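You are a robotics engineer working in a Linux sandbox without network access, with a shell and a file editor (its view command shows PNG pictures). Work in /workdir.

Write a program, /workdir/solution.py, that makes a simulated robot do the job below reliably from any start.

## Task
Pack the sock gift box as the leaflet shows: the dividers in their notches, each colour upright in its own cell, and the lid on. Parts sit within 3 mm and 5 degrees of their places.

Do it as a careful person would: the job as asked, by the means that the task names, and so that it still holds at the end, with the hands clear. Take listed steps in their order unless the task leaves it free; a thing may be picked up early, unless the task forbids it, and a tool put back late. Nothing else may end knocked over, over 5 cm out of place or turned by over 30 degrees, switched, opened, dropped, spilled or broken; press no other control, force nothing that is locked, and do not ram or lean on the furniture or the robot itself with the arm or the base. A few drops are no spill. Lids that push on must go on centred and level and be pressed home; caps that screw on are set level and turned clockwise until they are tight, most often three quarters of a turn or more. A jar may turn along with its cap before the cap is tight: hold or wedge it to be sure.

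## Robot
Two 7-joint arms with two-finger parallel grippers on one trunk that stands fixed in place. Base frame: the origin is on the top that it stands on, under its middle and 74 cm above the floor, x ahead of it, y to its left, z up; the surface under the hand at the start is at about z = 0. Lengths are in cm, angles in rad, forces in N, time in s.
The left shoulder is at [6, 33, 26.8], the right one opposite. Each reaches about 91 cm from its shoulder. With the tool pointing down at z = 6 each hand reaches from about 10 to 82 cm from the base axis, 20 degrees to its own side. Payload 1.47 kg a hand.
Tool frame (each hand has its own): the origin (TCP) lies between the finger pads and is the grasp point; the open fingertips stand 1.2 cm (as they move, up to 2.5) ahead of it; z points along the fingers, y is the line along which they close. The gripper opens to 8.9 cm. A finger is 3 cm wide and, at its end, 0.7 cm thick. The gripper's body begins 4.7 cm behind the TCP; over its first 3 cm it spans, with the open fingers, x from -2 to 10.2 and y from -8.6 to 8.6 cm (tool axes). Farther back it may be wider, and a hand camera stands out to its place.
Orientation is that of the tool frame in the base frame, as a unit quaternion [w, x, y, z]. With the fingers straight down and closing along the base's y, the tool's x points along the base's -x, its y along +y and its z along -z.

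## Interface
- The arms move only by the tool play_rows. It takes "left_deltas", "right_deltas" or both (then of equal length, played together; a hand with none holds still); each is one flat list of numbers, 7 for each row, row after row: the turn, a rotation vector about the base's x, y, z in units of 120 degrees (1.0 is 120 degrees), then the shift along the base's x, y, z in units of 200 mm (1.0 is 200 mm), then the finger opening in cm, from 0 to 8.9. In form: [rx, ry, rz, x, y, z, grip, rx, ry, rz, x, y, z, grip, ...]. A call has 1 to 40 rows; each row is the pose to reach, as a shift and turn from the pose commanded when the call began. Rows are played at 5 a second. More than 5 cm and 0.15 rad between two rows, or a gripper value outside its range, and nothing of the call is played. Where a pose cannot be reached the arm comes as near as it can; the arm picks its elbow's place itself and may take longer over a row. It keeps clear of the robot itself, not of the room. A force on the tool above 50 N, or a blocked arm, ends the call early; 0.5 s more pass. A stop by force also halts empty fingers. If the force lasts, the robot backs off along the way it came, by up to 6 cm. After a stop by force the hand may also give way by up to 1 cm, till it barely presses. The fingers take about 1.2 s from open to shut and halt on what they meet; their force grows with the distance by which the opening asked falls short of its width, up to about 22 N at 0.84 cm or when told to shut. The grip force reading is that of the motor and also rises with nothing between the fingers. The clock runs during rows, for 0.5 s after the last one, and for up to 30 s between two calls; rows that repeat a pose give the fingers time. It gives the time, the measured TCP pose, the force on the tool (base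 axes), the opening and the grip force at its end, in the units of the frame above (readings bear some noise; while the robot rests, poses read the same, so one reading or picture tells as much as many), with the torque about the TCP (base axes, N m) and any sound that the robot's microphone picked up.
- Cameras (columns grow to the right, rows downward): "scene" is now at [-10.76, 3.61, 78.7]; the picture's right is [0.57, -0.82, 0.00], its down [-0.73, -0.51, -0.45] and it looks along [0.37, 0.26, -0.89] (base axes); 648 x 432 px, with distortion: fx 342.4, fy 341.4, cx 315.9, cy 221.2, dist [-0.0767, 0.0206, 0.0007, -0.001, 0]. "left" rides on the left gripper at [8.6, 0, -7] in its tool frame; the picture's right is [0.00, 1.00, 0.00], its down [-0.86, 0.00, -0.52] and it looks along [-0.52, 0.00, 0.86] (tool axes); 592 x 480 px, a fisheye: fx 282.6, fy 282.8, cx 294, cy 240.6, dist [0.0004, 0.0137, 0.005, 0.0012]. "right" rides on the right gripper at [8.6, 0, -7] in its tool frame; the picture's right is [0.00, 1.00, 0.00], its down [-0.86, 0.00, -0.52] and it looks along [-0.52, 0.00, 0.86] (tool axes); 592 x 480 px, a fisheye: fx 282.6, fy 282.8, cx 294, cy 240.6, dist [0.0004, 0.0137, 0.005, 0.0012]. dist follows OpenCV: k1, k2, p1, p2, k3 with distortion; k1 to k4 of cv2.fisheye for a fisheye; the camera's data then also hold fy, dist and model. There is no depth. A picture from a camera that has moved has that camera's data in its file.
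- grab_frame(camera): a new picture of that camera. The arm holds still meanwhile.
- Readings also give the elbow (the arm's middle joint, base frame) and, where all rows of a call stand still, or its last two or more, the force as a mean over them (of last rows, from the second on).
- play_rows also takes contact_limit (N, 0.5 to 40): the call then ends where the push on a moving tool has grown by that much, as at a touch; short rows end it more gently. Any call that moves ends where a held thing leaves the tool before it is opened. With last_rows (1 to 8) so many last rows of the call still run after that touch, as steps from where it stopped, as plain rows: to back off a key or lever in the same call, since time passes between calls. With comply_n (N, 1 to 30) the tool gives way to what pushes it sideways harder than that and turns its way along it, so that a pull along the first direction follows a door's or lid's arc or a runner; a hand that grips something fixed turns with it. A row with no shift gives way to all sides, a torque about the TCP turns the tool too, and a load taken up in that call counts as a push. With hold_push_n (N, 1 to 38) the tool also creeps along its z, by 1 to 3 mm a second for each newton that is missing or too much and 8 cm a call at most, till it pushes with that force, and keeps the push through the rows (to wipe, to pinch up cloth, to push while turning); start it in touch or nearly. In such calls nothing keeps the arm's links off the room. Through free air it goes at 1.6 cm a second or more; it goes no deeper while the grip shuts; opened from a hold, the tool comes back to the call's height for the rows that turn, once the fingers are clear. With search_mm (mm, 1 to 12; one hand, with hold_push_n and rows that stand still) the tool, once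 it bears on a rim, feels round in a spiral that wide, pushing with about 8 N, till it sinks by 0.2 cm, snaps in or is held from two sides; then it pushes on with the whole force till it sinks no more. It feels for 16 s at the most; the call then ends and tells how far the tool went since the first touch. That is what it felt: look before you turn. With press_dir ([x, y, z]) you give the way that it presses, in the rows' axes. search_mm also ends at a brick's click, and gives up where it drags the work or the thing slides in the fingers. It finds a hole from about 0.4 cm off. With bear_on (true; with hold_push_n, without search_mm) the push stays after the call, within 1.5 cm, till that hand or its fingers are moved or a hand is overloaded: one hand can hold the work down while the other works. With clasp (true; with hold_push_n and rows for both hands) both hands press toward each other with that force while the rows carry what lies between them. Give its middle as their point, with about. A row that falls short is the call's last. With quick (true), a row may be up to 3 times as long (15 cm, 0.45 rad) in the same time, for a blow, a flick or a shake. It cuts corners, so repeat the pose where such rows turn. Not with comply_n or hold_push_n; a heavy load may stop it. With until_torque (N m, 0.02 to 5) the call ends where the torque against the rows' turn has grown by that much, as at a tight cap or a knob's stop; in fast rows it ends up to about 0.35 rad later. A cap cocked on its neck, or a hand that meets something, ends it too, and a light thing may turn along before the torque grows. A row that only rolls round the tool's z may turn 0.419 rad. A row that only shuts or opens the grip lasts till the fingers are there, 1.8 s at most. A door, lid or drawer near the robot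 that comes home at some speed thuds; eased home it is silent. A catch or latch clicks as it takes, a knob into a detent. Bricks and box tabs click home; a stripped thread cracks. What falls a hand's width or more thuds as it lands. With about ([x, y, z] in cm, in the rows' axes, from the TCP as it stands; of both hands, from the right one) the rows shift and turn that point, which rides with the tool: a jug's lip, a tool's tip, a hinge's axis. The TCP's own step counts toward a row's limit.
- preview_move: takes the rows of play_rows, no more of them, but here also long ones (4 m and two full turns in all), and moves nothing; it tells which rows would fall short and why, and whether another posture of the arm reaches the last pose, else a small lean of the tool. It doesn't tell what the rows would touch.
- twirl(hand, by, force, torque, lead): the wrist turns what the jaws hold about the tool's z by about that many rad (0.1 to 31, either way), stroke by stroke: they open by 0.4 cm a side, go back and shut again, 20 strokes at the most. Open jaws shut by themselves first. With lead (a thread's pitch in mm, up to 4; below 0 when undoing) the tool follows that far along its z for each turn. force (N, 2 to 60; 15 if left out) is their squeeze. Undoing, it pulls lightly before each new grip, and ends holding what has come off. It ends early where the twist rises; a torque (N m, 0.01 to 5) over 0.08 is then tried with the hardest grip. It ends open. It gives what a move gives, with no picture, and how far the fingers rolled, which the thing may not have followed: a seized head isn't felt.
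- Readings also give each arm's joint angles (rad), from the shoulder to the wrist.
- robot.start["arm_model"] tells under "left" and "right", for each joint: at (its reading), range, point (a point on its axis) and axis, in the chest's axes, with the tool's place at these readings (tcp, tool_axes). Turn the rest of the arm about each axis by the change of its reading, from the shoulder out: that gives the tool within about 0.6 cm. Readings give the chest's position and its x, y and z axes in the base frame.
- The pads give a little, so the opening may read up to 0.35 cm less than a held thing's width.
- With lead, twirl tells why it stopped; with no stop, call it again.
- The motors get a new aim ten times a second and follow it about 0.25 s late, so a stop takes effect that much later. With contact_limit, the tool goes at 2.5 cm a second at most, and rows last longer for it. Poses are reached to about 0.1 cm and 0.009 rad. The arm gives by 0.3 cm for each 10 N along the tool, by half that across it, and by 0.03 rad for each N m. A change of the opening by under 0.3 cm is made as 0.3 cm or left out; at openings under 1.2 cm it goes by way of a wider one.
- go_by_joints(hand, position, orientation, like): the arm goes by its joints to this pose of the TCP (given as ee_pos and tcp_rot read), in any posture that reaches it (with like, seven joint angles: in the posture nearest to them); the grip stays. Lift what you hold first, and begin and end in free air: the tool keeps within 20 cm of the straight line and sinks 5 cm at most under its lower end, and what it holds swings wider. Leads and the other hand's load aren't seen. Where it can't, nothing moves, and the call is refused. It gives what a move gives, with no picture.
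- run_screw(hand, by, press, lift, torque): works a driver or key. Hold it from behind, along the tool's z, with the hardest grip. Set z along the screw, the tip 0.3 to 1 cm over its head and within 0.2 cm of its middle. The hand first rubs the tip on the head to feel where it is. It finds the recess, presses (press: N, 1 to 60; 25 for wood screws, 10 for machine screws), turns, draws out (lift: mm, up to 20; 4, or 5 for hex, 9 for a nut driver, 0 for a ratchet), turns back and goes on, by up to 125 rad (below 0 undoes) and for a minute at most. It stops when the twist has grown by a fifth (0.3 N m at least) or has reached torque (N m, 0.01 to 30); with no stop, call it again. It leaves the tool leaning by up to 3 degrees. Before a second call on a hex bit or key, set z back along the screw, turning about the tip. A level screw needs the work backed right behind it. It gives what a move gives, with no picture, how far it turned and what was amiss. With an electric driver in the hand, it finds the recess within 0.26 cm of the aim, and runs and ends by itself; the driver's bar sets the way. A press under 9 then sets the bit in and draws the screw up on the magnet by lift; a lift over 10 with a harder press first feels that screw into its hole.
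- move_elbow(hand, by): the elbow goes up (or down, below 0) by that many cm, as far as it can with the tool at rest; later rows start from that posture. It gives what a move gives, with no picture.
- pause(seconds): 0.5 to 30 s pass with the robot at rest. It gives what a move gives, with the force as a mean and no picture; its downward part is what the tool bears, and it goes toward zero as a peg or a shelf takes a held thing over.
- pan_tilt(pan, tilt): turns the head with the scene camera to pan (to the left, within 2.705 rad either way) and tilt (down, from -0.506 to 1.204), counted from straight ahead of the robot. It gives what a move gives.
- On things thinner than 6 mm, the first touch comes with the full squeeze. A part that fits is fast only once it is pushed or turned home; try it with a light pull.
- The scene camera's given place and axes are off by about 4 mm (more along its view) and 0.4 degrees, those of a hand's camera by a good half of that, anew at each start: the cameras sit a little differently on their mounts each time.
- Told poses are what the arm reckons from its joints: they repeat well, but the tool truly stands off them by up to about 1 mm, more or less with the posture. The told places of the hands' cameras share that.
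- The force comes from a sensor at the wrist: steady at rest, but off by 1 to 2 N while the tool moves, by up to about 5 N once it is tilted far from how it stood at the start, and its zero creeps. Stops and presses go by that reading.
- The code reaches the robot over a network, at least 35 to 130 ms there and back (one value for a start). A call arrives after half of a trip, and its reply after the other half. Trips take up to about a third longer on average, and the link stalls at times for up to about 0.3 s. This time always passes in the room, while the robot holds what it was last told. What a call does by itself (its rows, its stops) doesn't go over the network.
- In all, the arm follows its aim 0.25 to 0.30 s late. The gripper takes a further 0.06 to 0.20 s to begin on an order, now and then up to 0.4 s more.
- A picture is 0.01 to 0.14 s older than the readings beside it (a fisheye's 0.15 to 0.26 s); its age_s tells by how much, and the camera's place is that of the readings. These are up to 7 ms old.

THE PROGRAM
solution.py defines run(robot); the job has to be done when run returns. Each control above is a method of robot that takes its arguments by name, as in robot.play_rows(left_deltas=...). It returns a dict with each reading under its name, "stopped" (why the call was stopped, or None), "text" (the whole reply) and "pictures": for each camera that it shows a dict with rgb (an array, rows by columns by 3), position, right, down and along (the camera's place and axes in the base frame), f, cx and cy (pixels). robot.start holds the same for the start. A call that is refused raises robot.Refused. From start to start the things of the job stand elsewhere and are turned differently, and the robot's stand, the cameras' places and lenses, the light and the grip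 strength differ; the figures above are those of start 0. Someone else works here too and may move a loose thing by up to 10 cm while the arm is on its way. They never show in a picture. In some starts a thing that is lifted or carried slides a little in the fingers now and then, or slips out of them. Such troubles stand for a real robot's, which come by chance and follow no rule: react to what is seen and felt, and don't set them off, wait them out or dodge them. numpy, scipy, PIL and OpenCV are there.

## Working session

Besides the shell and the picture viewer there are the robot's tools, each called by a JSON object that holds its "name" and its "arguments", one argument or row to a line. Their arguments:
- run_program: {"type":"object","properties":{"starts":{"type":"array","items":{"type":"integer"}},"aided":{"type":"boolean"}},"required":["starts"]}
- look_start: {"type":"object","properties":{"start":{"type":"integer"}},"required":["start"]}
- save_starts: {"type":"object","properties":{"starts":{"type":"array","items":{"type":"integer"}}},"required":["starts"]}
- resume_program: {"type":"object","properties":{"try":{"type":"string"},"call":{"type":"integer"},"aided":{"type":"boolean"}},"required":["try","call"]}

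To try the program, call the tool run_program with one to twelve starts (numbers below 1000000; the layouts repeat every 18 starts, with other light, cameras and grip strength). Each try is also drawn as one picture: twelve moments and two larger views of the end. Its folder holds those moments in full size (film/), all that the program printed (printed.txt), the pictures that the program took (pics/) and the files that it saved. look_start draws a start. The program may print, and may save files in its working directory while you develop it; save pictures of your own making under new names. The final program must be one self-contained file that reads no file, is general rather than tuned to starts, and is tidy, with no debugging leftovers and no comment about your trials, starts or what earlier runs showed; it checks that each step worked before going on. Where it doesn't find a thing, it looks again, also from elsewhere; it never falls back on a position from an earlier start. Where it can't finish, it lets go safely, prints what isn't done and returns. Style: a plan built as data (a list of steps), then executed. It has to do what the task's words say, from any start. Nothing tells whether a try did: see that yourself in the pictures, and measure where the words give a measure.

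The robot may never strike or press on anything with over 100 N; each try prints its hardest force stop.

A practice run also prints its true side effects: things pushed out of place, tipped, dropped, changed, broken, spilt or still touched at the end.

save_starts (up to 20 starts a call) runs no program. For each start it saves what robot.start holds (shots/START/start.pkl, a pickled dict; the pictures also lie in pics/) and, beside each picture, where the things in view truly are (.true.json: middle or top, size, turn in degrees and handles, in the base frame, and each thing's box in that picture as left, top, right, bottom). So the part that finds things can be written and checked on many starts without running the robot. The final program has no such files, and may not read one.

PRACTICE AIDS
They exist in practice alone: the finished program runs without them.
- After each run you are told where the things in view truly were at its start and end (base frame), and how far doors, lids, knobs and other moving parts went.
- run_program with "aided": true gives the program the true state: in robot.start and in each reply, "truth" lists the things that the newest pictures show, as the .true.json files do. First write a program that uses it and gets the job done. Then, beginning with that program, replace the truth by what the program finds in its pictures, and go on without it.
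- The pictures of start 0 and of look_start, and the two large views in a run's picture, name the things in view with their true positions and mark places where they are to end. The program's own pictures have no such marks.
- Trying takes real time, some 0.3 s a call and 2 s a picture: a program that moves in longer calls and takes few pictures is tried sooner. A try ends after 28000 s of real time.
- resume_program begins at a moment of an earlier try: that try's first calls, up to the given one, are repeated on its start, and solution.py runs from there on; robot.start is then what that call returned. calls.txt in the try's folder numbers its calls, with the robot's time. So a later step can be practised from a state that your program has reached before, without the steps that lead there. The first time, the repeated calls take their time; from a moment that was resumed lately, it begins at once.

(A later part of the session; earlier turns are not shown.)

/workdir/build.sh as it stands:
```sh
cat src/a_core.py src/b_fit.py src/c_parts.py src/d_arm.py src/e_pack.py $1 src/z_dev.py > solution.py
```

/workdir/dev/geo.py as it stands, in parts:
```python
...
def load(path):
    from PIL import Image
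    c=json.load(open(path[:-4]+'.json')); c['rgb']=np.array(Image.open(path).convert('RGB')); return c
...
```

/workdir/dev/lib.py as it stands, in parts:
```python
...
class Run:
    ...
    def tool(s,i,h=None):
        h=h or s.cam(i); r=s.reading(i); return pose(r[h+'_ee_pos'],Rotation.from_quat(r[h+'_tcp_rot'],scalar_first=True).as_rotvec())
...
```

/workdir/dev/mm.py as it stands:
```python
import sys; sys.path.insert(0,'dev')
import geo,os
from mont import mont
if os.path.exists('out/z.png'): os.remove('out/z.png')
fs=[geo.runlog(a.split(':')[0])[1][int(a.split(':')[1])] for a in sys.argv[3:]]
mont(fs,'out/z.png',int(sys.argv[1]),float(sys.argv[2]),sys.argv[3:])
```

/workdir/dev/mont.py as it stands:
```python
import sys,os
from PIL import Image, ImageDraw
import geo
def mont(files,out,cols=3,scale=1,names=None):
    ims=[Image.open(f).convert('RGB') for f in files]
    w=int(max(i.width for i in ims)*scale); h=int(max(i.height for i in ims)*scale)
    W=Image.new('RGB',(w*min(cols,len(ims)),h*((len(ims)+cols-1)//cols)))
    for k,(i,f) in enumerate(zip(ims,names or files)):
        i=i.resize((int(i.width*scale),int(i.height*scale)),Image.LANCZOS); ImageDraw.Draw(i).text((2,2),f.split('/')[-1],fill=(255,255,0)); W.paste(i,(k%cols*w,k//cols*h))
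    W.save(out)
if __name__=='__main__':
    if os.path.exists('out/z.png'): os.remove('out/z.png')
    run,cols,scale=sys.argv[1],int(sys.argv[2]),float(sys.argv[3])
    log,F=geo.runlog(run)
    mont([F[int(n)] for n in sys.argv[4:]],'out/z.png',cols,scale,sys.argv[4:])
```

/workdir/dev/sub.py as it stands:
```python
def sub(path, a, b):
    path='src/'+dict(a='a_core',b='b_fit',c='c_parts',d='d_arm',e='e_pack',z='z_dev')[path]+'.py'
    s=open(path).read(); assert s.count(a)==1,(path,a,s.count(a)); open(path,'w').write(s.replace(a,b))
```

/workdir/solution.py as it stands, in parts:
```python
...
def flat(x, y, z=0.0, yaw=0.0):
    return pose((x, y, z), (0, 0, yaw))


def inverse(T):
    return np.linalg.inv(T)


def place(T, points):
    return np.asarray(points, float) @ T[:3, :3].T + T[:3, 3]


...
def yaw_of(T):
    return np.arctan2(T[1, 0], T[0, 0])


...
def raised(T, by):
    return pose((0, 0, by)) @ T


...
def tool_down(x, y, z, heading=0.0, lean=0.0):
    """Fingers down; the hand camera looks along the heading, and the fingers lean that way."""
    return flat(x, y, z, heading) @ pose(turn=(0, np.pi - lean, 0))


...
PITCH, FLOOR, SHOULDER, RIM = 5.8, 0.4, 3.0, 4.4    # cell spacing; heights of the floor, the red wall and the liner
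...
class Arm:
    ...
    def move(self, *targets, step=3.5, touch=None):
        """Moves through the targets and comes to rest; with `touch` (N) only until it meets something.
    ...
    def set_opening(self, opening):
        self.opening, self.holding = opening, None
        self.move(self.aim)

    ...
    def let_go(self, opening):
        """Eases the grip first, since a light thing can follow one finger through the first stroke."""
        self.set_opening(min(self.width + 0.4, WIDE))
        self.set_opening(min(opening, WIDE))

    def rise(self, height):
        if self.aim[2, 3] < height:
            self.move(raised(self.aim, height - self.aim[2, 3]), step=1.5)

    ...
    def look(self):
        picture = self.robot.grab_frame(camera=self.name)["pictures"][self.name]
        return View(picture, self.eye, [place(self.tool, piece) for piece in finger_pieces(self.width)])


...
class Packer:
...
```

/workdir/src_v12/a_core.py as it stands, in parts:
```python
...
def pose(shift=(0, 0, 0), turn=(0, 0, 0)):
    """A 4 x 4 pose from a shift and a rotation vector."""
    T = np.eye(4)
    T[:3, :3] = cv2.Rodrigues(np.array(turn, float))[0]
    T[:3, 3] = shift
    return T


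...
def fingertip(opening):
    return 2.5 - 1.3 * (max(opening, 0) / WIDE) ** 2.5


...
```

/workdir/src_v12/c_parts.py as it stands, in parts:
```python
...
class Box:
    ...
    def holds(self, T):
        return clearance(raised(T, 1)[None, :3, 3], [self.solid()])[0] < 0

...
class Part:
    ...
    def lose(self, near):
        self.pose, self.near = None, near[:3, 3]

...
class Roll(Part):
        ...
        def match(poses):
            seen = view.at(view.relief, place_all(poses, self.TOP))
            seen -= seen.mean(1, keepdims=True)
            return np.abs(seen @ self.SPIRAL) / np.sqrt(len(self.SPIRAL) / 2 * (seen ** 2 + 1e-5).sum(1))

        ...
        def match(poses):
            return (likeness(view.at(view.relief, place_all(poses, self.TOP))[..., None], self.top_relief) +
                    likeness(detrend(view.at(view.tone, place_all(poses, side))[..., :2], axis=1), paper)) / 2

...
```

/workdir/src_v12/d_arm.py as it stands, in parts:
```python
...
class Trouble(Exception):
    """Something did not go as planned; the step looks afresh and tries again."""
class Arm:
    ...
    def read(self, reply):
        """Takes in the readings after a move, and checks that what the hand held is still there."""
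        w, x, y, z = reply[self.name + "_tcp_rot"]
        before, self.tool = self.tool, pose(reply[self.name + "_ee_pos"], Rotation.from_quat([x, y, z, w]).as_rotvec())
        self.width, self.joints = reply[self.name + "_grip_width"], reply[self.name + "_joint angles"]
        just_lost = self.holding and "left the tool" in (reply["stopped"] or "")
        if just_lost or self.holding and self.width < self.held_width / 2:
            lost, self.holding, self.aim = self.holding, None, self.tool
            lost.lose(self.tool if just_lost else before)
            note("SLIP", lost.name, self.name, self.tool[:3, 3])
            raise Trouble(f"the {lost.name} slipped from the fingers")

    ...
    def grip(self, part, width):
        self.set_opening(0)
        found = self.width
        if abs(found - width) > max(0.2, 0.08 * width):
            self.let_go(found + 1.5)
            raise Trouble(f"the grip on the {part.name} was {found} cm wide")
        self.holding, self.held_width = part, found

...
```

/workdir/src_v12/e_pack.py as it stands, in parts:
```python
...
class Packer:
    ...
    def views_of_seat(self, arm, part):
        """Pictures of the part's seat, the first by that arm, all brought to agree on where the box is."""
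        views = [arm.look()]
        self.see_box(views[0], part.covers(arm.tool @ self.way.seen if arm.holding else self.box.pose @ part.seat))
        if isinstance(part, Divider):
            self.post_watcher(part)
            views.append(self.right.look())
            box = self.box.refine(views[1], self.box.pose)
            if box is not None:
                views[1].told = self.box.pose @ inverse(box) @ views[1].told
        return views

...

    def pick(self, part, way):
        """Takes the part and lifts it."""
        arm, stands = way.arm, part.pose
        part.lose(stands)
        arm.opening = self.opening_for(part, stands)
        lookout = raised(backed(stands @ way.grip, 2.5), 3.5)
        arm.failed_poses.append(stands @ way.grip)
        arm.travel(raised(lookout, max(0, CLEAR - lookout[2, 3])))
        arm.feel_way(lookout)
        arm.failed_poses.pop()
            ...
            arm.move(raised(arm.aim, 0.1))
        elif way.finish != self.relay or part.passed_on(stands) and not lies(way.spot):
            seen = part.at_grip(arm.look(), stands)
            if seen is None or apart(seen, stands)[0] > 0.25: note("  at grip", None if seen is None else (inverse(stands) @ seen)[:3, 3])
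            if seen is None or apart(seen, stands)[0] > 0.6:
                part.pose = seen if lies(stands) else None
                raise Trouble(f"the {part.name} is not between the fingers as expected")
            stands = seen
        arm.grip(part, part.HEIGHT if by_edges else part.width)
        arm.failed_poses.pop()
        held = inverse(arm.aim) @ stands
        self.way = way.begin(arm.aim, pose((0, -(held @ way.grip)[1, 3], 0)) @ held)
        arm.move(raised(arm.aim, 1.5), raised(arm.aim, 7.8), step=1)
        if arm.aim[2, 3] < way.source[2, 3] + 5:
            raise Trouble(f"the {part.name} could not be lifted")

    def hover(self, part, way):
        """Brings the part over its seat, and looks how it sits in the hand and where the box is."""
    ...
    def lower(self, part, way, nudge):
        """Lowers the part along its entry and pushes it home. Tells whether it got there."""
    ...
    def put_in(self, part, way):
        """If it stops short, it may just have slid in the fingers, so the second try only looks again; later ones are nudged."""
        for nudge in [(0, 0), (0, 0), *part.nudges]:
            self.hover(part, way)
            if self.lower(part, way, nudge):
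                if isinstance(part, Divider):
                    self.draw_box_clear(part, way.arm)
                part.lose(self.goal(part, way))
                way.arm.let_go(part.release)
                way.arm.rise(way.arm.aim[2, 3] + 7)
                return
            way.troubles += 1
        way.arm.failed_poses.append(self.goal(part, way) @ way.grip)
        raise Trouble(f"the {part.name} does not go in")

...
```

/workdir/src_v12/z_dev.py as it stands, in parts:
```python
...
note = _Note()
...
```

View /workdir/runs/051_start133/film.png

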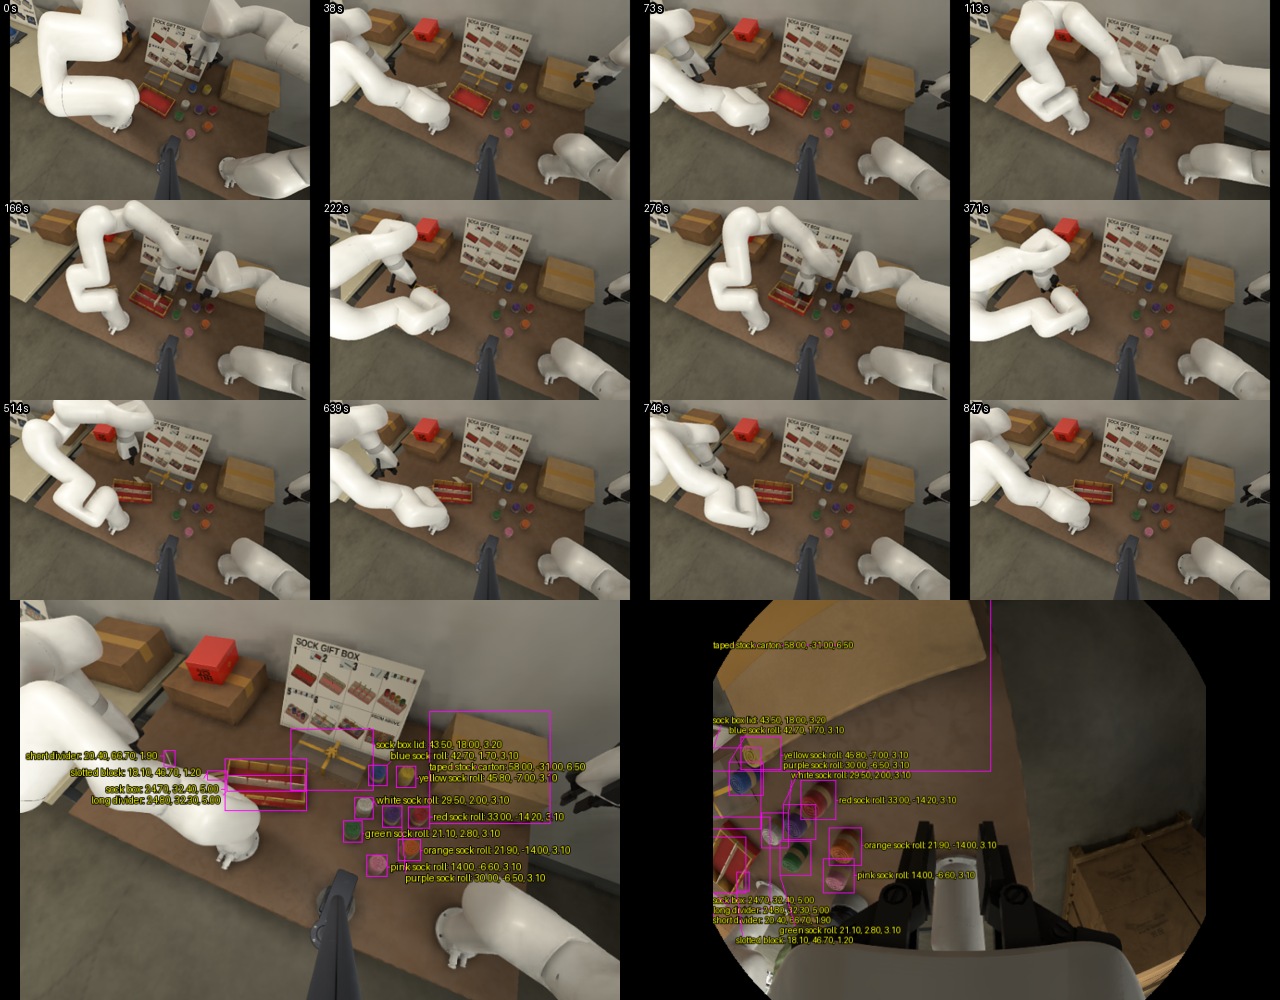

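```bash
cd /workdir && python dev/calls.py 51_133 49 95 | grep -v preview | cut -c1-170; python dev/mm.py 3 0.75 51_133:77 51_133:78 51_133:87 2>&1 | tail -1; sed -n 228,362p src/c_parts.py
```

```text
49 pic right
50 play left 5 t 108.9 [25.17, 22.54, 11.21] F [0.2, 0.1, -0.1] M [-0.02, 0.02, 0.0] w 0.29  
51 play left 18 t 113.1 [25.17, 22.61, 8.36] F [0.2, -0.1, 0.3] M [0.01, 0.03, 0.0] w 0.29  
52 play left 5 t 114.8 [25.15, 22.03, 8.36] F [0.3, -0.3, 0.1] M [0.04, 0.05, 0.0] w 0.29  
53 play left 10 t 117.3 [25.22, 22.63, 7.15] F [0.3, 0.1, -0.3] M [0.0, 0.04, 0.0] w 0.29  
54 play left 3 t 118.6 [25.2, 22.73, 7.13] F [0.1, 0.1, -0.1] M [-0.02, 0.02, 0.0] w 0.29  
55 play left 18 t 122.0 [25.18, 22.73, 4.9] F [0.0, -0.2, 1.0] M [0.08, -0.01, -0.01] w 0.29 stopped in row 15 (left hand): the force on the tool changed by as much as wa
56 play left 6 t 123.2 [25.19, 22.72, 4.89] F [0.2, -0.4, 1.2] M [0.11, -0.01, -0.03] w 0.29 stopped in row 3 (left hand): the force on the tool changed by as much as was
57 play left 3 t 124.9 [25.19, 22.73, 4.88] F [0.2, -0.1, 0.4] M [0.01, 0.02, -0.01] w 0.6  
58 play left 3 t 126.5 [25.19, 22.73, 4.88] F [0.1, -0.1, 0.4] M [0.01, 0.01, 0.0] w 2.0  
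59 play left 7 t 128.6 [25.22, 22.75, 11.9] F [0.2, -0.3, 0.1] M [0.04, 0.03, -0.01] w 2.0  
60 pic left
61 pic right
62 play left 28 t 135.4 [11.2, 62.55, 22.0] F [0.4, -0.5, -0.1] M [0.08, 0.05, -0.01] w 2.0  
63 play right 19 t 139.8 [36.87, -41.34, 28.0] F [-0.3, 0.2, 0.0] M [-0.04, -0.04, 0.0] w 0.0  
66 play left 16 t 143.9 [11.85, 46.17, 16.96] F [-0.6, 0.3, 0.0] M [-0.05, -0.09, 0.01] w 2.27  
67 play left 14 t 147.3 [11.76, 46.14, 11.29] F [-0.5, 0.3, 0.1] M [-0.04, -0.09, 0.0] w 2.27  
68 play right 16 t 151.1 [31.1, -6.64, 16.04] F [-0.2, 0.2, 0.2] M [-0.04, -0.03, -0.01] w 0.0  
69 pic left
70 play left 10 t 153.9 [11.86, 46.08, 7.8] F [-0.7, 0.1, 0.0] M [-0.01, -0.11, 0.01] w 2.27  
71 play left 7 t 155.9 [12.26, 45.6, 5.42] F [-0.7, 0.2, -0.1] M [-0.03, -0.11, 0.01] w 2.27  
72 pic left
73 play left 3 t 157.8 [12.25, 45.59, 5.41] F [-1.0, -0.1, 0.1] M [-0.03, -0.08, 0.02] w 0.29  
74 play left 11 t 160.6 [12.25, 45.58, 13.25] F [-0.4, 0.1, -0.3] M [-0.02, -0.08, 0.0] w 0.29  
75 play left 24 t 166.0 [27.06, 14.45, 13.61] F [0.3, 0.0, 0.2] M [0.0, 0.03, 0.0] w 0.33  
76 play left 13 t 169.2 [27.05, 14.43, 9.39] F [0.8, -0.3, 0.3] M [0.03, 0.1, -0.01] w 0.33  
77 pic left
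78 pic right
79 play left 4 t 171.5 [26.78, 14.5, 10.14] F [0.3, -0.2, 0.0] M [0.03, 0.04, -0.01] w 0.33  
80 play left 18 t 175.7 [26.79, 14.43, 7.42] F [0.3, -0.4, 0.3] M [0.05, 0.02, -0.01] w 0.33  
81 play left 5 t 177.3 [26.29, 14.54, 7.45] F [1.1, -0.5, 0.6] M [0.02, 0.04, -0.01] w 0.33  
82 play left 7 t 179.3 [26.71, 14.5, 6.83] F [0.5, -0.3, 0.1] M [0.04, 0.06, -0.01] w 0.33  
83 play left 3 t 180.5 [26.82, 14.47, 6.83] F [-0.1, -0.4, 0.1] M [0.05, 0.05, -0.02] w 0.33  
84 play left 18 t 182.2 [26.86, 14.4, 6.31] F [0.4, -0.6, -0.8] M [0.05, 0.03, -0.01] w 0.29 stopped in row 6 (left hand): the force on the tool changed by as much as was
85 play left 15 t 183.7 [26.86, 14.41, 6.05] F [0.3, -0.2, -0.8] M [0.04, 0.05, 0.0] w 0.29 stopped in row 4 (left hand): the force on the tool changed by as much as was 
86 play left 11 t 186.5 [27.14, 14.42, 9.52] F [0.3, -0.4, -1.3] M [-0.04, -0.01, -0.02] w 0.29  
87 pic left
88 play left 25 t 193.2 [11.23, 62.57, 22.05] F [0.1, 0.0, -1.7] M [-0.03, -0.08, 0.0] w 0.29  
89 go_b left 0 t 194.4 [11.17, 62.5, 21.97] F [0.2, -0.3, -1.7] M [0.03, -0.07, -0.01] w 0.29  
90 play right 16 t 198.2 [36.83, -41.29, 27.98] F [-0.4, 0.1, 0.0] M [-0.02, -0.06, -0.01] w 0.0  
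91 pic scene
92 paus right 0 t 201.9 [36.83, -41.28, 27.98] F [-0.5, 0.1, 0.0] M [-0.02, -0.07, -0.01] w 0.0  
93 play left 3 t 203.2 [11.23, 62.53, 21.99] F [0.2, -0.2, -1.7] M [-0.01, -0.07, -0.01] w 0.29  
94 play left 16 t 207.0 [13.02, 47.46, 14.22] F [14.1, 36.1, 14.2] M [0.65, 0.23, -1.31] w 2.48  
95 play left 13 t 208.1 [12.94, 47.8, 13.69] F [-2.6, 9.4, 3.0] M [0.04, 0.41, -1.06] w 2.12 stopped in row 3 (left hand): the force on the tool changed by as much as was

    def in_hand(self, views, guess, tool):
        """Its pose between the fingers, where it may have slid since it was taken, or None."""
        found, support = align(self.edges, views, guess, tool, [0.5, 0.03, 0.5, 0, 0.1, 0.005], SLIDES)
        note("    support %.2f" % support)
        return found if support > 0.4 else None


class Divider(Part):
    HEIGHT, RACK_FLOOR = 3.8, 1.2
    width, opening, release, carry, approach, pushes, contrast, tolerance = 0.3, 2.2, 2.0, 9, 4.8, (4, 7), 0.55, 0.28
    nudges = [(0.1, 0.1), (-0.1, -0.1), (0.1, -0.1), (-0.1, 0.1)]

    def __init__(self, name, seat, length):
        super().__init__(name, seat)
        self.length, self.shape = length, (length / 2, 0.15, 0, self.HEIGHT)
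        self.top = np.concatenate([strip([c - 2.4, 0, self.HEIGHT], [c + 2.4, 0, self.HEIGHT], 0.3, 0.25)
                                   for c in np.arange(3 - length / 2, length / 2 - 2, PITCH)])
        # A short one is held off its middle, where it crosses the long one.
        offsets = {0: 0.2, -2: 0, 2: 0.5, -4: 0.5, 4: 0.8} if length > 3 * PITCH else {2.9: 0, 3.7: 0.3, -2.9: 1, -3.7: 1.2}
        self.grips = [(cost, tool_down(offset, 0, 4.2, 0, lean)) for offset, cost in offsets.items() for lean in LEANS]
        self.grips += [(cost + 3, tool_down(offset, 0, 5.2)) for offset, cost in offsets.items()]
        self.lying_grips = self.edge_grips({0: 0, -0.36: 1, -0.18: 2}, (0, 0.3, 0.6))
        self.relay_grips = [(0, tool_down(1.2 - length / 2, 0, 4.2))]
        self.end_grip = tool_down(-length / 2, 0, self.HEIGHT / 2, np.pi, -np.pi / 2)
        half, along = length / 2, np.linspace(0.3 - length / 2, length / 2 - 0.3, 12)
        self.core = lattice(along[::3], [0], (-1.5, 1.5))
        top, face = lattice(np.linspace(0.3 - half, half - 0.3, 30), [0], [1.9]), lattice(along, [0.15], (-1.6, 0, 1.6))
        self.inside = [np.vstack([top, face[::7]]), face]    # the face of an upright one lies in shade
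        self.outside = [lattice(along, [-0.45], [2.2]), lattice(along, [0.45], [-2.2]),
                        *(lattice([end, 1.03 * end], [0], (0, 1.9)) for end in (half + 0.4, -half - 0.4))]

    def edge_grips(self, offsets, leans):
        """One that lies flat is taken by its edges."""
        return [(cost, pose((offset * self.length, 0, 1.9), (roll, 0, 0)) @ backed(tool_down(0, 0, 0, 0, lean), 2.2))
                for offset, cost in offsets.items() for roll in (np.pi / 2, -np.pi / 2) for lean in leans]

    def any_grips(self, T):
        """Grips that only serve to lift it out of a bad place."""
        offsets = {0: 0, 0.18: 0.5, -0.18: 0.5, 0.36: 0.5, -0.36: 0.5}
        if lies(T):
            return self.edge_grips(offsets, (0, 0.3, -0.3, 0.6, -0.6))
        return [(cost, tool_down(offset * self.length, 0, z)) for offset, cost in offsets.items() for z in (4.2, 5.2)]

    def passed_on(self, T):
        return tilt_of(T) > 0.1

    def entry(self, grip, troubles=0):
        """One end goes in first, aslant, and leans on the red wall, which leaves the other end room.
        That is the end farther from the grip, unless this has failed twice."""
        side = (-1 if grip[0, 3] > 0 else 1) * (-1) ** (troubles // 2)
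        corner = flat(side * self.length / 2, 0)
        return [corner @ pose((side * x, 0, z), (0, side * tilt, 0)) @ inverse(corner) for x, z, tilt in (
            (-0.27, 4.4, 0.14), (-0.27, 1.6, 0.14), (0.26, 1.6, 0.14), (0.45, 2.2, 0), (0.35, 2.2, 0))]

    @staticmethod
    def card(view):
        return view.like("card") * np.clip(view.rgb[..., 2] * 1.5 - 1.8, 0, 1)

    def showing(self, view, others):
        """The other dividers' top edges do not speak for it, and nothing of them speaks against it."""
        card = self.card(view)
        tops, bodies = np.zeros((2, *card.shape), np.uint8)
        for T, (half, _, _, height) in others:
            if height == self.HEIGHT:
                top, foot = (np.int32(view.project(place(T, lattice(np.linspace(-half, half, 9), [0], [z]))).round()) for z in (height, 0))
                cv2.polylines(tops, [top], False, 1, 9)
                cv2.fillPoly(bodies, [np.vstack([top, foot[::-1]])], 1)
        return np.where(tops, cv2.morphologyEx(card, cv2.MORPH_OPEN, np.ones((9, 9))), card), np.where(tops | bodies, 0, card)

    def settled(self, views, middle):
        """Its pose from that of its middle. If its face is in shade, it stands upright; if it lies, its slots tell which edge is the top."""
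        def slots(T):
            points = lattice((-PITCH, 0, PITCH), [0], (2.6, 3, 3.4)) if self.length > 3 * PITCH else lattice([0], [0], (0.4, 0.8, 1.2))
            return min(np.mean([view.at(view.rgb[..., 2], place(T, points + x * X)) for view in views]) for x in np.arange(-0.4, 0.5, 0.1))

        both = [backed(middle @ pose(turn=(roll, 0, 0)), self.HEIGHT / 2) for roll in (0, np.pi)]
        face_on = [unit(place(inverse(middle), view.position()))[1] ** 2 for view in views]
        lit = np.average([view.at(self.card(view), place(middle, self.inside[1])).mean() for view in views], weights=face_on) > 0.6
        leans = lit and tilt_of(min(both, key=tilt_of)) > 0.25
        guess = min(both, key=slots if lit and lies(min(both, key=tilt_of)) else tilt_of)
        if not leans:
            guess = self.rolled(guess, -np.arctan(guess[2, 1] / guess[2, 2]), self.HEIGHT)
        spread = [0.5, 0.5, 0.5, 0.1 * leans, 0.1, 0.1]
        found, support = max((align(self.edges, views, guess, backed(guess, -self.HEIGHT), spread, reach=reach) for reach in (3, 9)),
                             key=lambda result: result[1])
        note("    support %.2f" % support, lit)
        found = found if support > 0.5 else guess
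        return self.rolled(found, np.arctan(found[2, 2] / found[2, 1]), self.HEIGHT / 2) if abs(found[2, 2]) < 0.17 else found

    @staticmethod
    def rolled(T, angle, height):
        """The pose turned round its length, at that height."""
        return backed(backed(T, -height) @ pose(turn=(angle, 0, 0)), height)

    def edges(self, view, T):
        """The top edge without the long one's notches, and the edges that bound it in this view."""
        eye, h, half = place(inverse(T), view.position()), self.HEIGHT, self.length / 2
        side = 0.15 * np.sign(eye[1])
        outline = [self.top]
        if abs(eye[1]) > 3:
            outline.append(edge([-half, side, 0], [half, side, 0], -Z, 0.25))
        for s in (1, -1):
            y, z = (-side, 0) if s * eye[0] > half else (side, h)
            outline.append(edge([s * half, -0.08, z], [s * half, 0.08, z], s * X, 0.019))
            if abs(eye[1]) > 3:
                outline.append(edge([s * half, y, 0.2], [s * half, y, h - 0.3], s * X, 0.25))
        return np.concatenate(outline), 2 * (view.rgb[..., 2] / 2) ** 1.75

    def refine(self, view, guess, least=0.3):
        """Its pose near the guess, at that height and tilt, or None."""
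        def top(view, T):
            outline, field = self.edges(view, T)
            return outline[(outline[:, 0, 2] == self.HEIGHT) | (np.abs(outline[:, 0, 1]) < 0.1)], view.rgb[..., 1]

        starts = lattice((0, 0.9, -0.9), *[[0]] * 4, (0, 0.06, -0.06))
        found, support = align(top, [view], guess, guess, [1, 0.5, 0, 0, 0, 0.05], starts)
        note("    top %.2f" % support)
        return found if support > least else None

    def seated(self, views, seat):
        """The notches hide its ends, so only its top is measured."""
        found, support = align(lambda view, T: (self.top, view.rgb[..., 2]), views, seat, seat, [0, 0.1, 0.3, 0, 0.05, 0.01], SLIDES[:3])
        note("    support %.2f" % support)
        return found if support > 0.4 else None

    def find(self, view, free):
        """A divider of this length that stands in the rack."""
        def pattern(u, v):
            on, beside = np.exp(-(v / 0.3) ** 2), np.abs(np.abs(v) - 1.2) < 0.25
            along, beyond = np.abs(u) < self.length / 2, np.abs(np.abs(u) - self.length / 2 - 1.7) < 1.3
            return [share(on * along) - 0.7 * share(beside & along) - 0.9 * share(on * beyond)]

        lines = thin_lines(view, view.rgb[..., 2], self.RACK_FLOOR + self.HEIGHT, 0.33)
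        guess, score = search([lines], free, pattern, self.length / 2 + 3.2, 0.33, np.radians(np.arange(-180, 0, 50 / self.length)))
```

```bash
cd /workdir && python - <<'E'
import glob,re,collections
n=0; ev=[]
for f in sorted(glob.glob('runs/0[2-5]*/notes.txt')):
    cur=None; L=open(f).read().split('\n'); dropped=False
    for i,l in enumerate(L):
        m=re.match(r'\d+ (.*?) (left|right) cost',l)
        if m:
            cur=m.group(1); n+= 'short' in cur
        if ' DROP ' in l or 'SLIP' in l: dropped=True
        if 'STOPPED' in l and cur and 'divider' in cur and not dropped and f>'runs/025': ev.append((f[5:-10],cur[:5],l[:60]))
print(n,len(ev))
for e in ev: print(*e)
E
python - <<'E'
import pickle
L=pickle.load(open('/workdir/runs/051_start133/log.pkl','rb'))
for i in (60,77,78,87):
    print(i,[(t['name'][:7],t['centre'],t['yaw'],t['tilt']) for t in L[i][2]['truth'] if ('divider' in t['name'] and t['centre'][1]<35) or t['name']=='sock box'])
print(L[84][2]['text'][:900])
E
python dev/mm.py 3 0.75 51_133:77 51_133:78 51_133:87
```

```text
607 21
033_start62 long  53   STOPPED 0.97 (0, 0) 4
033_start62 long  54   STOPPED 0.37 (0, 0) 7
033_start62 long  64   STOPPED 1.50 (0.1, 0.1) 4
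033_start62 long  65   STOPPED 1.50 (0.1, 0.1) 7
033_start62 long  79   STOPPED 1.25 (-0.1, -0.1) 4
033_start62 long  80   STOPPED 1.08 (-0.1, -0.1) 7
033_start62 short 156   STOPPED 0.28 (0, 0) 4
033_start65 long  53   STOPPED 0.34 (0, 0) 4
033_start65 long  54   STOPPED 0.34 (0, 0) 7
033_start65 long  64   STOPPED 1.69 (0.1, 0.1) 4
033_start65 long  65   STOPPED 1.66 (0.1, 0.1) 7
036_start74 short 83   STOPPED in entry [-0.07 -0.12  0.33] 2.5256330568761545
036_start79 short 110   STOPPED in entry [ 0.07 -0.12  0.29] 2.493584013636491
044_start97 long  53   STOPPED 2.12 (0, 0) 4
044_start97 long  54   STOPPED 0.26 (0, 0) 7
046_start126 short 142   STOPPED in entry [-0.11 -0.01  0.32] 2.516066251853589
046_start98 short 141   STOPPED 0.75 (0, 0) 4
046_start98 short 142   STOPPED 0.56 (0, 0) 7
051_start132 short 112   STOPPED in entry [ 0.07 -0.1   0.29] 2.48934138851813
051_start133 short 84   STOPPED 1.69 (0, 0) 4
051_start133 short 85   STOPPED 1.43 (0, 0) 7
60 [('sock bo', [25.0, 20.5, 2.2], -97.0, 0), ('long di', [25.0, 20.6, 2.3], -97.0, 0)]
77 [('sock bo', [25.0, 20.5, 2.2], -97.0, 0), ('long di', [25.0, 20.6, 2.3], -97.0, 0), ('short d', [24.2, 14.8, 7.1], 173.0, 0)]
78 [('sock bo', [25.0, 20.5, 2.2], -97.0, 0), ('long di', [25.0, 20.6, 2.3], -97.0, 0), ('short d', [24.2, 14.8, 7.1], 173.0, 0)]
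87 [('sock bo', [25.0, 20.5, 5.3], -97.0, 3), ('long di', [25.1, 20.5, 5.4], -97.0, 3), ('short d', [24.2, 14.8, 6.5], 173.0, 6)]
time: 182.2
left_ee_pos: [26.86, 14.4, 6.31]
left_tcp_rot: [-0.128, 0.063, 0.99, 0.011]
left_contact_force: [0.4, -0.6, -0.8]
left_moment: [0.05, 0.03, -0.01]
left_grip_width: 0.29
left_finger_force: 24.6
left_joint angles: [2.794, -0.737, -1.885, 2.246, 2.494, -0.965, 1.225]
left_elbow: [27.29, 35.4, 47.4]
right_ee_pos: [31.11, -6.66, 16.05]
right_tcp_rot: [0.001, 1.0, -0.003, -0.001]
right_contact_force: [-0.3, 0.1, 0.0]
right_moment: [-0.02, -0.04, -0.01]
right_grip_width: 0.0
right_finger_force: 22.0
right_joint angles: [0.194, -0.318, 0.6, 2.515, 0.225, 0.908, 0.634]
right_elbow: [0.5, -31.11, 55.99]
left joints allow a turn about the tool's z of: [4.887, -2.094]
chest position: [-0.01, 0.01, 26.79]
chest axes: [[1.0, 0.0, 0.0], [0.0, 1.0, 0.0], [0.0, 0.0, 1.0]]
head pan, tilt: [0.4, 1.101]
stopped in row 6 (left hand): the force on the tool changed by as much as was asked; the comm
```

View /workdir/out/z.png

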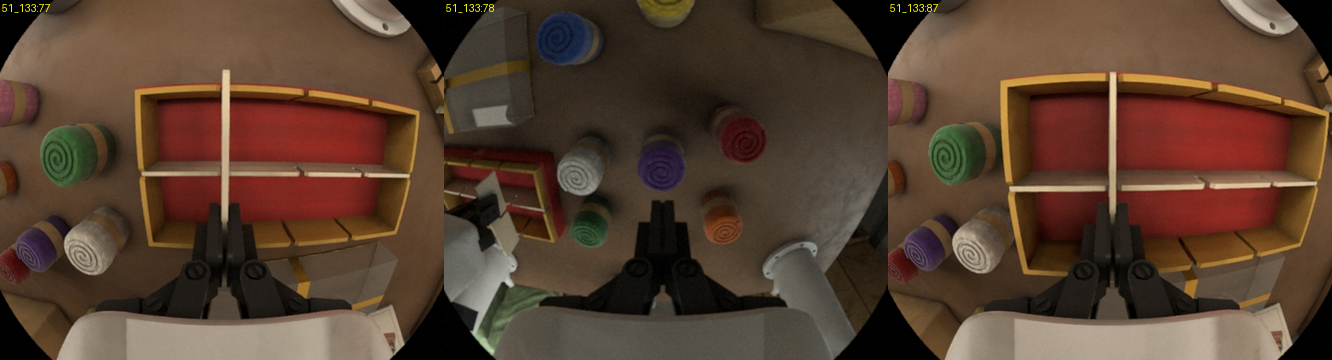

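```bash
cd /workdir && sed -n 80,88p runs/051_start133/calls.txt; python - <<'E'
import pickle
L=pickle.load(open('/workdir/runs/051_start133/log.pkl','rb'))
print(L[84][2]['stopped']); print(L[85][2]['stopped'])
E
cat > dev/exp6.py <<'E'

def _exp(robot):
    p = Packer(robot, []); L = p.left; L.opening = 0; p.right.opening = 0
    def show(tag):
        r = robot.pause(seconds=0.5); L.look()
        print(tag, L.tool[:3, 3], L.width, r['left_contact_force'], [(t['name'][:5], t['centre'], t['yaw'], t['tilt']) for t in robot.truth if ('divider' in t['name'] and t['centre'][1] < 35) or t['name'] == 'sock box'])
    show('start'); p.right.look()
    MODE
_run = _exp
E
sh build.sh; sed 's/MODE/L.let_go(2); show("released"); p.right.look(); L.set_opening(0); show("regripped"); L.move(raised(L.aim,-2.3),step=.18,touch=4); show("pushed")/' dev/exp6.py >> solution.py
```

```text
80 175.7 s play_rows
81 177.3 s play_rows
82 179.3 s play_rows
83 180.5 s play_rows
84 182.2 s play_rows
85 183.7 s play_rows
86 186.5 s play_rows
87 186.5 s grab_frame
88 193.2 s play_rows
stopped in row 6 (left hand): the force on the tool changed by as much as was asked; the commanded pose now lies on the row's line, as far along as the tool got
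stopped in row 4 (left hand): the force on the tool changed by as much as was asked; the commanded pose now lies on the row's line, as far along as the tool got
```

{"name": "resume_program", "arguments": {
  "try": "051_start133",
  "call": 85,
  "aided": true
}}

```text
start 133: the program ran to its end; ended at 195 s after 14 calls; force stops 0; side effects: wj short divider is still touched; picture: runs/052_start133/film.png
truly, at the start (base frame, cm): sock box middle [25.0, 21.0, 2.2], turned -97.0 degrees; long divider middle [22.1, 49.5, 3.1], turned -53.0 degrees; short divider middle [14.0, 43.3, 3.1], turned -53.0 degrees; short divider middle [16.7, 45.3, 3.1], turned -53.0 degrees; short divider middle [19.4, 47.4, 3.1], turned -53.0 degrees; red sock roll middle [33.0, -14.2, 3.1], turned -95.0 degrees; orange sock roll middle [21.9, -14.0, 3.1], turned -79.0 degrees; yellow sock roll middle [45.8, -7.0, 3.1], turned 2.0 degrees; green sock roll middle [21.1, 2.8, 3.1], turned 58.0 degrees; white sock roll middle [29.5, 2.0, 3.1], turned 93.0 degrees; blue sock roll middle [42.7, 1.7, 3.1], turned 121.0 degrees; pink sock roll middle [14.0, -6.6, 3.1], turned -143.0 degrees; purple sock roll middle [30.0, -6.5, 3.1], turned -121.0 degrees; sock box lid middle [41.9, 20.9, 3.2], turned -93.0 degrees; leaflet middle [61.3, 20.3, 13.3], turned -90.0 degrees; slotted block middle [18.0, 46.4, 1.2], turned -53.0 degrees
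truly, at the end (base frame, cm): sock box middle [24.7, 20.5, 2.3], turned -97.0 degrees; long divider middle [24.7, 20.5, 2.4], turned -97.0 degrees; short divider middle [23.9, 14.8, 3.0], turned 173.0 degrees; short divider middle [16.7, 45.4, 3.1], turned -53.0 degrees; short divider middle [19.4, 47.4, 3.1], turned -53.0 degrees; red sock roll middle [33.0, -14.2, 3.1], turned -95.0 degrees; orange sock roll middle [21.9, -14.0, 3.1], turned -79.0 degrees; yellow sock roll middle [45.8, -7.0, 3.1], turned 2.0 degrees; green sock roll middle [21.1, 2.8, 3.1], turned 58.0 degrees; white sock roll middle [29.5, 2.0, 3.1], turned 93.0 degrees; blue sock roll middle [42.7, 1.7, 3.1], turned 121.0 degrees; pink sock roll middle [14.0, -6.6, 3.1], turned -143.0 degrees; purple sock roll middle [30.0, -6.5, 3.1], turned -121.0 degrees; sock box lid middle [41.9, 20.9, 3.2], turned -93.0 degrees; slotted block middle [18.0, 46.4, 1.2], turned -53.0 degrees; leaflet middle [61.3, 20.3, 13.3], turned -90.0 degrees
start [26.86 14.4   6.09] 0.29 [0.8, -0.2, 0.3] [('sock ', [24.7, 20.5, 2.3], -97.0, 1), ('long ', [24.8, 20.5, 2.4], -97.0, 1), ('short', [23.9, 14.8, 3.1], 173.0, 6)]
released [26.84 14.42  6.16] 2.0 [0.4, -0.3, 0.2] [('sock ', [24.7, 20.5, 2.2], -97.0, 0), ('long ', [24.8, 20.6, 2.3], -97.0, 0), ('short', [23.9, 14.8, 3.1], 173.0, 5)]
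regripped [26.84 14.42  6.15] 0.29 [0.8, -0.3, 0.2] [('sock ', [24.7, 20.5, 2.2], -97.0, 0), ('long ', [24.8, 20.5, 2.3], -97.0, 0), ('short', [23.9, 14.8, 3.1], 173.0, 5)]
pushed [26.83 14.42  6.13] 0.29 [0.4, -0.4, 0.2] [('sock ', [24.7, 20.5, 2.3], -97.0, 1), ('long ', [24.7, 20.5, 2.4], -97.0, 1), ('short', [23.9, 14.8, 3.0], 173.0, 5)]
cpu 1
```

```bash
cd /workdir && sh build.sh; python - <<'E'
s=open('/workdir/dev/exp6.py').read().replace('MODE','''seat = flat(23.95, 14.8, FLOOR, np.radians(173))
    before = L.aim; L.move(raised(L.aim, 3), step=0.5); show("lifted")
    L.move(before, step=0.3, touch=4); show("back")
    L.let_go(2); L.rise(L.aim[2, 3] + 4); show("released"); L.set_opening(0)
    lean = L.aim.copy()
    for x in (3.7, -3.7, 3.7):
        T = tool_down(0, 0, 0, yaw_of(lean @ inverse(tool_down(0, 0, 0)))); T[:3, 3] = place(seat, [x, 0.35, 3.8 + 2.5])
        L.move(raised(T, 3)); L.move(raised(T, -0.5), step=0.2, touch=6); show("pressed %s" % x); L.move(raised(T, 3), step=1)
    show("end")''')
open('/workdir/solution.py','a').write(s)
E
```

```text
(no output)
```

{"name": "resume_program", "arguments": {
  "try": "051_start133",
  "call": 85,
  "aided": true
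}}

```text
start 133: the program ran to its end; ended at 227 s after 32 calls; force stops 0; side effects: none; picture: runs/053_start133/film.png
truly, at the start (base frame, cm): sock box middle [25.0, 21.0, 2.2], turned -97.0 degrees; long divider middle [22.1, 49.5, 3.1], turned -53.0 degrees; short divider middle [14.0, 43.3, 3.1], turned -53.0 degrees; short divider middle [16.7, 45.3, 3.1], turned -53.0 degrees; short divider middle [19.4, 47.4, 3.1], turned -53.0 degrees; red sock roll middle [33.0, -14.2, 3.1], turned -95.0 degrees; orange sock roll middle [21.9, -14.0, 3.1], turned -79.0 degrees; yellow sock roll middle [45.8, -7.0, 3.1], turned 2.0 degrees; green sock roll middle [21.1, 2.8, 3.1], turned 58.0 degrees; white sock roll middle [29.5, 2.0, 3.1], turned 93.0 degrees; blue sock roll middle [42.7, 1.7, 3.1], turned 121.0 degrees; pink sock roll middle [14.0, -6.6, 3.1], turned -143.0 degrees; purple sock roll middle [30.0, -6.5, 3.1], turned -121.0 degrees; sock box lid middle [41.9, 20.9, 3.2], turned -93.0 degrees; leaflet middle [61.3, 20.3, 13.3], turned -90.0 degrees; slotted block middle [18.0, 46.4, 1.2], turned -53.0 degrees
truly, at the end (base frame, cm): sock box middle [24.8, 20.6, 2.2], turned -97.0 degrees; long divider middle [24.8, 20.6, 2.3], turned -97.0 degrees; short divider middle [24.1, 14.8, 2.3], turned 173.0 degrees; short divider middle [16.7, 45.4, 3.1], turned -53.0 degrees; short divider middle [19.4, 47.4, 3.1], turned -53.0 degrees; red sock roll middle [33.0, -14.2, 3.1], turned -95.0 degrees; orange sock roll middle [21.9, -14.0, 3.1], turned -79.0 degrees; yellow sock roll middle [45.8, -7.0, 3.1], turned 2.0 degrees; green sock roll middle [21.1, 2.8, 3.1], turned 58.0 degrees; white sock roll middle [29.5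, 2.0, 3.1], turned 93.0 degrees; blue sock roll middle [42.7, 1.7, 3.1], turned 121.0 degrees; pink sock roll middle [14.0, -6.6, 3.1], turned -143.0 degrees; purple sock roll middle [30.0, -6.5, 3.1], turned -121.0 degrees; sock box lid middle [41.9, 20.9, 3.2], turned -93.0 degrees; slotted block middle [18.0, 46.4, 1.2], turned -53.0 degrees; taped stock carton middle [58.0, -31.0, 6.5], turned -88.0 degrees
start [26.86 14.4   6.09] 0.29 [0.8, -0.2, 0.3] [('sock ', [24.7, 20.5, 2.3], -97.0, 1), ('long ', [24.8, 20.5, 2.4], -97.0, 1), ('short', [23.9, 14.8, 3.1], 173.0, 6)]
lifted [26.83 14.45  9.14] 0.29 [0.3, -0.1, -1.6] [('sock ', [24.7, 20.5, 4.9], -97.0, 3), ('long ', [24.8, 20.5, 5.0], -97.0, 3), ('short', [23.9, 14.8, 6.1], 173.0, 6)]
back [26.84 14.47  6.23] 0.29 [0.1, -0.1, -1.0] [('sock ', [24.7, 20.6, 2.3], -97.0, 1), ('long ', [24.8, 20.6, 2.4], -97.0, 1), ('short', [23.9, 14.8, 3.2], 173.0, 6)]
released [26.81 14.42 10.23] 2.0 [0.3, -0.2, -0.1] [('sock ', [24.8, 20.6, 2.2], -97.0, 0), ('long ', [24.8, 20.6, 2.3], -97.0, 0), ('short', [24.0, 14.8, 3.1], 173.0, 5)]
pressed 3.7 [20.18 14.94  7.12] 0.0 [0.3, 0.4, 0.9] [('sock ', [24.8, 20.6, 2.2], -97.0, 0), ('long ', [24.8, 20.6, 2.3], -97.0, 0), ('short', [24.0, 14.8, 3.0], 173.0, 6)]
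pressed -3.7 [27.6  14.05  6.64] 0.0 [0.0, 0.2, 1.0] [('sock ', [24.8, 20.6, 2.2], -97.0, 0), ('long ', [24.8, 20.6, 2.3], -97.0, 0), ('short', [24.1, 14.8, 2.3], 173.0, 0)]
pressed 3.7 [20.19 14.92  6.64] 0.0 [0.4, 0.0, 1.5] [('sock ', [24.8, 20.6, 2.2], -97.0, 0), ('long ', [24.8, 20.6, 2.3], -97.0, 0), ('short', [24.1, 14.8, 2.3], 173.0, 0)]
end [20.2  14.94  9.68] 0.0 [0.2, -0.2, -0.1] [('sock ', [24.8, 20.6, 2.2], -97.0, 0), ('long ', [24.8, 20.6, 2.3], -97.0, 0), ('short', [24.1, 14.8, 2.3], 173.0, 0)]
cpu 1
```

```bash
cd /workdir && python - <<'E'
exec(open('dev/sub.py').read())
sub('d','''        self.width, self.joints = reply[self.name + "_grip_width"], reply[self.name + "_joint angles"]
''','''        self.width, self.joints = reply[self.name + "_grip_width"], reply[self.name + "_joint angles"]
        self.load = -reply[self.name + "_contact_force"][2]
''')
sub('e','''    def pick(self, part, way):
''','''    @staticmethod
    def ease_out(part, way, load):
        """Lifts a divider that is part way in the box, where the hand bore `load` (N) before. If the box comes up with it,
        it is wedged aslant: it is set back and let go, and its ends are pressed down in turn with the shut fingertips."""
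        arm, tool = way.arm, way.arm.aim
        arm.move(raised(tool, 3), step=0.5)
        note("  EASE %.1f" % (arm.load - load))
        if arm.load < load + 1:
            return
        arm.move(tool, step=0.3, touch=4)
        part.lose(tool @ way.seen)
        arm.let_go(part.release)
        arm.rise(tool[2, 3] + 5)
        arm.set_opening(0)
        for end in (1, -1, 1):
            point = place(tool @ way.seen, [end * (part.length / 2 - 2.3), 0.35, part.HEIGHT])
            tips = pose(point - place(tool, fingertip(0) * Z)) @ tool
            if arm.move(raised(tips, 2)):
                arm.move(raised(tips, -2.5), step=0.2, touch=6)
            arm.rise(tips[2, 3] + 2)
        raise Trouble(f"the {part.name} was wedged")

    def pick(self, part, way):
''')
sub('e','''        arm.grip(part, part.HEIGHT if by_edges else part.width)
''','''        load = arm.load
        arm.grip(part, part.HEIGHT if by_edges else part.width)
''')
sub('e','''        arm.move(raised(arm.aim, 1.5), raised(arm.aim, 7.8), step=1)
''','''        if isinstance(part, Divider) and not by_edges and self.box.holds(stands):
            self.ease_out(part, way, load)
        arm.move(raised(arm.aim, 1.5), raised(way.source, 7.8), step=1)
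''')
sub('e','''            self.hover(part, way)
            if self.lower(part, way, nudge):
''','''            self.hover(part, way)
            load = way.arm.load
            if self.lower(part, way, nudge):
''')
sub('e','''            way.troubles += 1
        way.arm.failed''','''            if isinstance(part, Divider):
                self.ease_out(part, way, load)
            way.troubles += 1
        way.arm.failed''')
E
sed -n 62,124p src/c_parts.py; grep -n "def hover" -B2 -A22 src/e_pack.py | head -5
```

```text
    return T @ flat(x[0], x[1], 0, x[2])


def arc(radius, z, start, end):
    """Points on a level arc between two angles in degrees."""
    return np.array([(radius * np.cos(a), radius * np.sin(a), z) for a in np.radians(np.linspace(start, end, 7))])


def in_sight(view, points, solids):
    """Which of the points those solids do not hide."""
    rays = points + np.geomspace(0.01, 0.8, 24)[:, None, None] * (view.position() - points)
    return clearance(rays, solids).min(0) > 0.1


class Box:
    """The box, measured by its liner's rim and by the dividers among its `contents`."""

    def __init__(self):
        self.pose, self.contents = None, []

    def solid(self):
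        return self.pose, BOX_SHAPE

    def walls(self):
        return ([(self.pose @ flat(0, s * 6.05), (12.25, 0.4, 0, RIM)) for s in (1, -1)] +
                [(self.pose @ flat(s * 11.85, 0), (0.4, 6.45, 0, RIM)) for s in (1, -1)])

    def holds(self, T):
        return clearance(raised(T, 1)[None, :3, 3], [self.solid()])[0] < 0

    def refine(self, view, guess, covers=()):
        """Its pose near the guess, or None. `covers` are solids that may hide some of it."""
        tops = [place(part.seat, part.top) for part in self.contents if isinstance(part, Divider)]
        covers = [*covers, *(solid for part in self.contents for solid in part.covers(guess @ part.seat))]
        outline = np.concatenate([RIM_OUTLINE, *tops])
        outline = outline[in_sight(view, place(guess, outline[:, 0]), covers)]
        rim = Evidence(view, view.rgb[..., 1], lambda x: (place(level_change(guess, x), outline) + x[3] * Z, view.camera()))
        kinds, best, most = [crosswise(outline), ~crosswise(outline)], None, 50
        for shift in sorted(level_grid(0, 0.9, (0, 0), (1.8, 1.8)).reshape(-1, 3), key=np.linalg.norm):
            x = fit([rim], [1, 1, 0.1, 0.03 if view.eye.mount.any() else 0.5], (10, 7, 4, 2, 2), [*shift, 0])
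            hits = rim.hits(x)
            support = min(hits[kind].sum() / max(rim.inside[kind].sum(), 30) for kind in kinds)
            if hits.sum() > most and support > 0.4:
                best, most = level_change(guess, x), hits.sum() + 3
                note("    box [%.2f]" % support, x[:2])
                if support > 0.8:
                    break
        return best

    def find(self, view, covers=()):
        def pattern(u, v):
            d = off_rectangle(u, v, 11.65, 5.85)
            return share(np.abs(d) < 0.4) - share(np.abs(d - 1.6) < 0.4), 0.3 * (share(d < -1) - share(np.abs(d - 2.5) < 0.5))

        gold = view.like("liner") * view.rgb[..., 1]
        layers = thin_lines(view, gold, RIM, 0.4), view.from_above(view.like("floor"), RIM, 0.4)
        guess, score = search(layers, [[1]], pattern, 16.5, 0.4, np.radians(np.arange(-180, 0, 2.5)))
        return self.refine(view, guess, covers) if score > 0.2 else None

    def see(self, view, covers=()):
        """Its pose in that view, even if it has been moved, or None."""
        found = None if self.pose is None else self.refine(view, self.pose, covers)
        return self.find(view, covers) if found is None else found
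500-            raise Trouble(f"the {part.name} could not be lifted")
501-
502:    def hover(self, part, way):
503-        """Brings the part over its seat, and looks how it sits in the hand and where the box is."""
504-        arm = way.arm
```

```bash
cd /workdir && sh build.sh && cat >> solution.py <<'F'
_pack = Packer.pack
def _only_dividers(s, part, *a):
    if isinstance(part, Divider): return _pack(s, part)
Packer.pack = _only_dividers; Packer.recheck = lambda s: None
F
```

```text
(no output)
```

{"name": "run_program", "arguments": {
  "starts": [133],
  "aided": true
}}

```text
start 133: the program ran to its end; ended at 327 s after 153 calls; force stops 0; side effects: none; picture: runs/054_start133/film.png
truly, at the start (base frame, cm): sock box middle [25.0, 21.0, 2.2], turned -97.0 degrees; long divider middle [22.1, 49.5, 3.1], turned -53.0 degrees; short divider middle [14.0, 43.3, 3.1], turned -53.0 degrees; short divider middle [16.7, 45.3, 3.1], turned -53.0 degrees; short divider middle [19.4, 47.4, 3.1], turned -53.0 degrees; red sock roll middle [33.0, -14.2, 3.1], turned -95.0 degrees; orange sock roll middle [21.9, -14.0, 3.1], turned -79.0 degrees; yellow sock roll middle [45.8, -7.0, 3.1], turned 2.0 degrees; green sock roll middle [21.1, 2.8, 3.1], turned 58.0 degrees; white sock roll middle [29.5, 2.0, 3.1], turned 93.0 degrees; blue sock roll middle [42.7, 1.7, 3.1], turned 121.0 degrees; pink sock roll middle [14.0, -6.6, 3.1], turned -143.0 degrees; purple sock roll middle [30.0, -6.5, 3.1], turned -121.0 degrees; sock box lid middle [41.9, 20.9, 3.2], turned -93.0 degrees; leaflet middle [61.3, 20.3, 13.3], turned -90.0 degrees; slotted block middle [18.0, 46.4, 1.2], turned -53.0 degrees
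truly, at the end (base frame, cm): sock box middle [24.1, 20.8, 2.2], turned -97.0 degrees; long divider middle [24.2, 20.9, 2.3], turned -97.0 degrees; short divider middle [23.5, 15.1, 2.3], turned 173.0 degrees; short divider middle [24.2, 20.8, 2.3], turned 173.0 degrees; short divider middle [24.9, 26.6, 2.3], turned 173.0 degrees; red sock roll middle [33.0, -14.2, 3.1], turned -95.0 degrees; orange sock roll middle [21.9, -14.0, 3.1], turned -79.0 degrees; yellow sock roll middle [45.8, -7.0, 3.1], turned 2.0 degrees; green sock roll middle [21.1, 2.8, 3.1], turned 58.0 degrees; white sock roll middle [29.5, 2.0, 3.1], turned 93.0 degrees; blue sock roll middle [42.7, 1.7, 3.1], turned 121.0 degrees; pink sock roll middle [14.0, -6.6, 3.1], turned -143.0 degrees; purple sock roll middle [30.0, -6.5, 3.1], turned -121.0 degrees; sock box lid middle [41.9, 20.9, 3.2], turned -93.0 degrees; slotted block middle [18.0, 46.4, 1.2], turned -53.0 degrees; taped stock carton middle [58.0, -31.0, 6.5], turned -88.0 degrees
The box is packed and closed.
cpu 13
```

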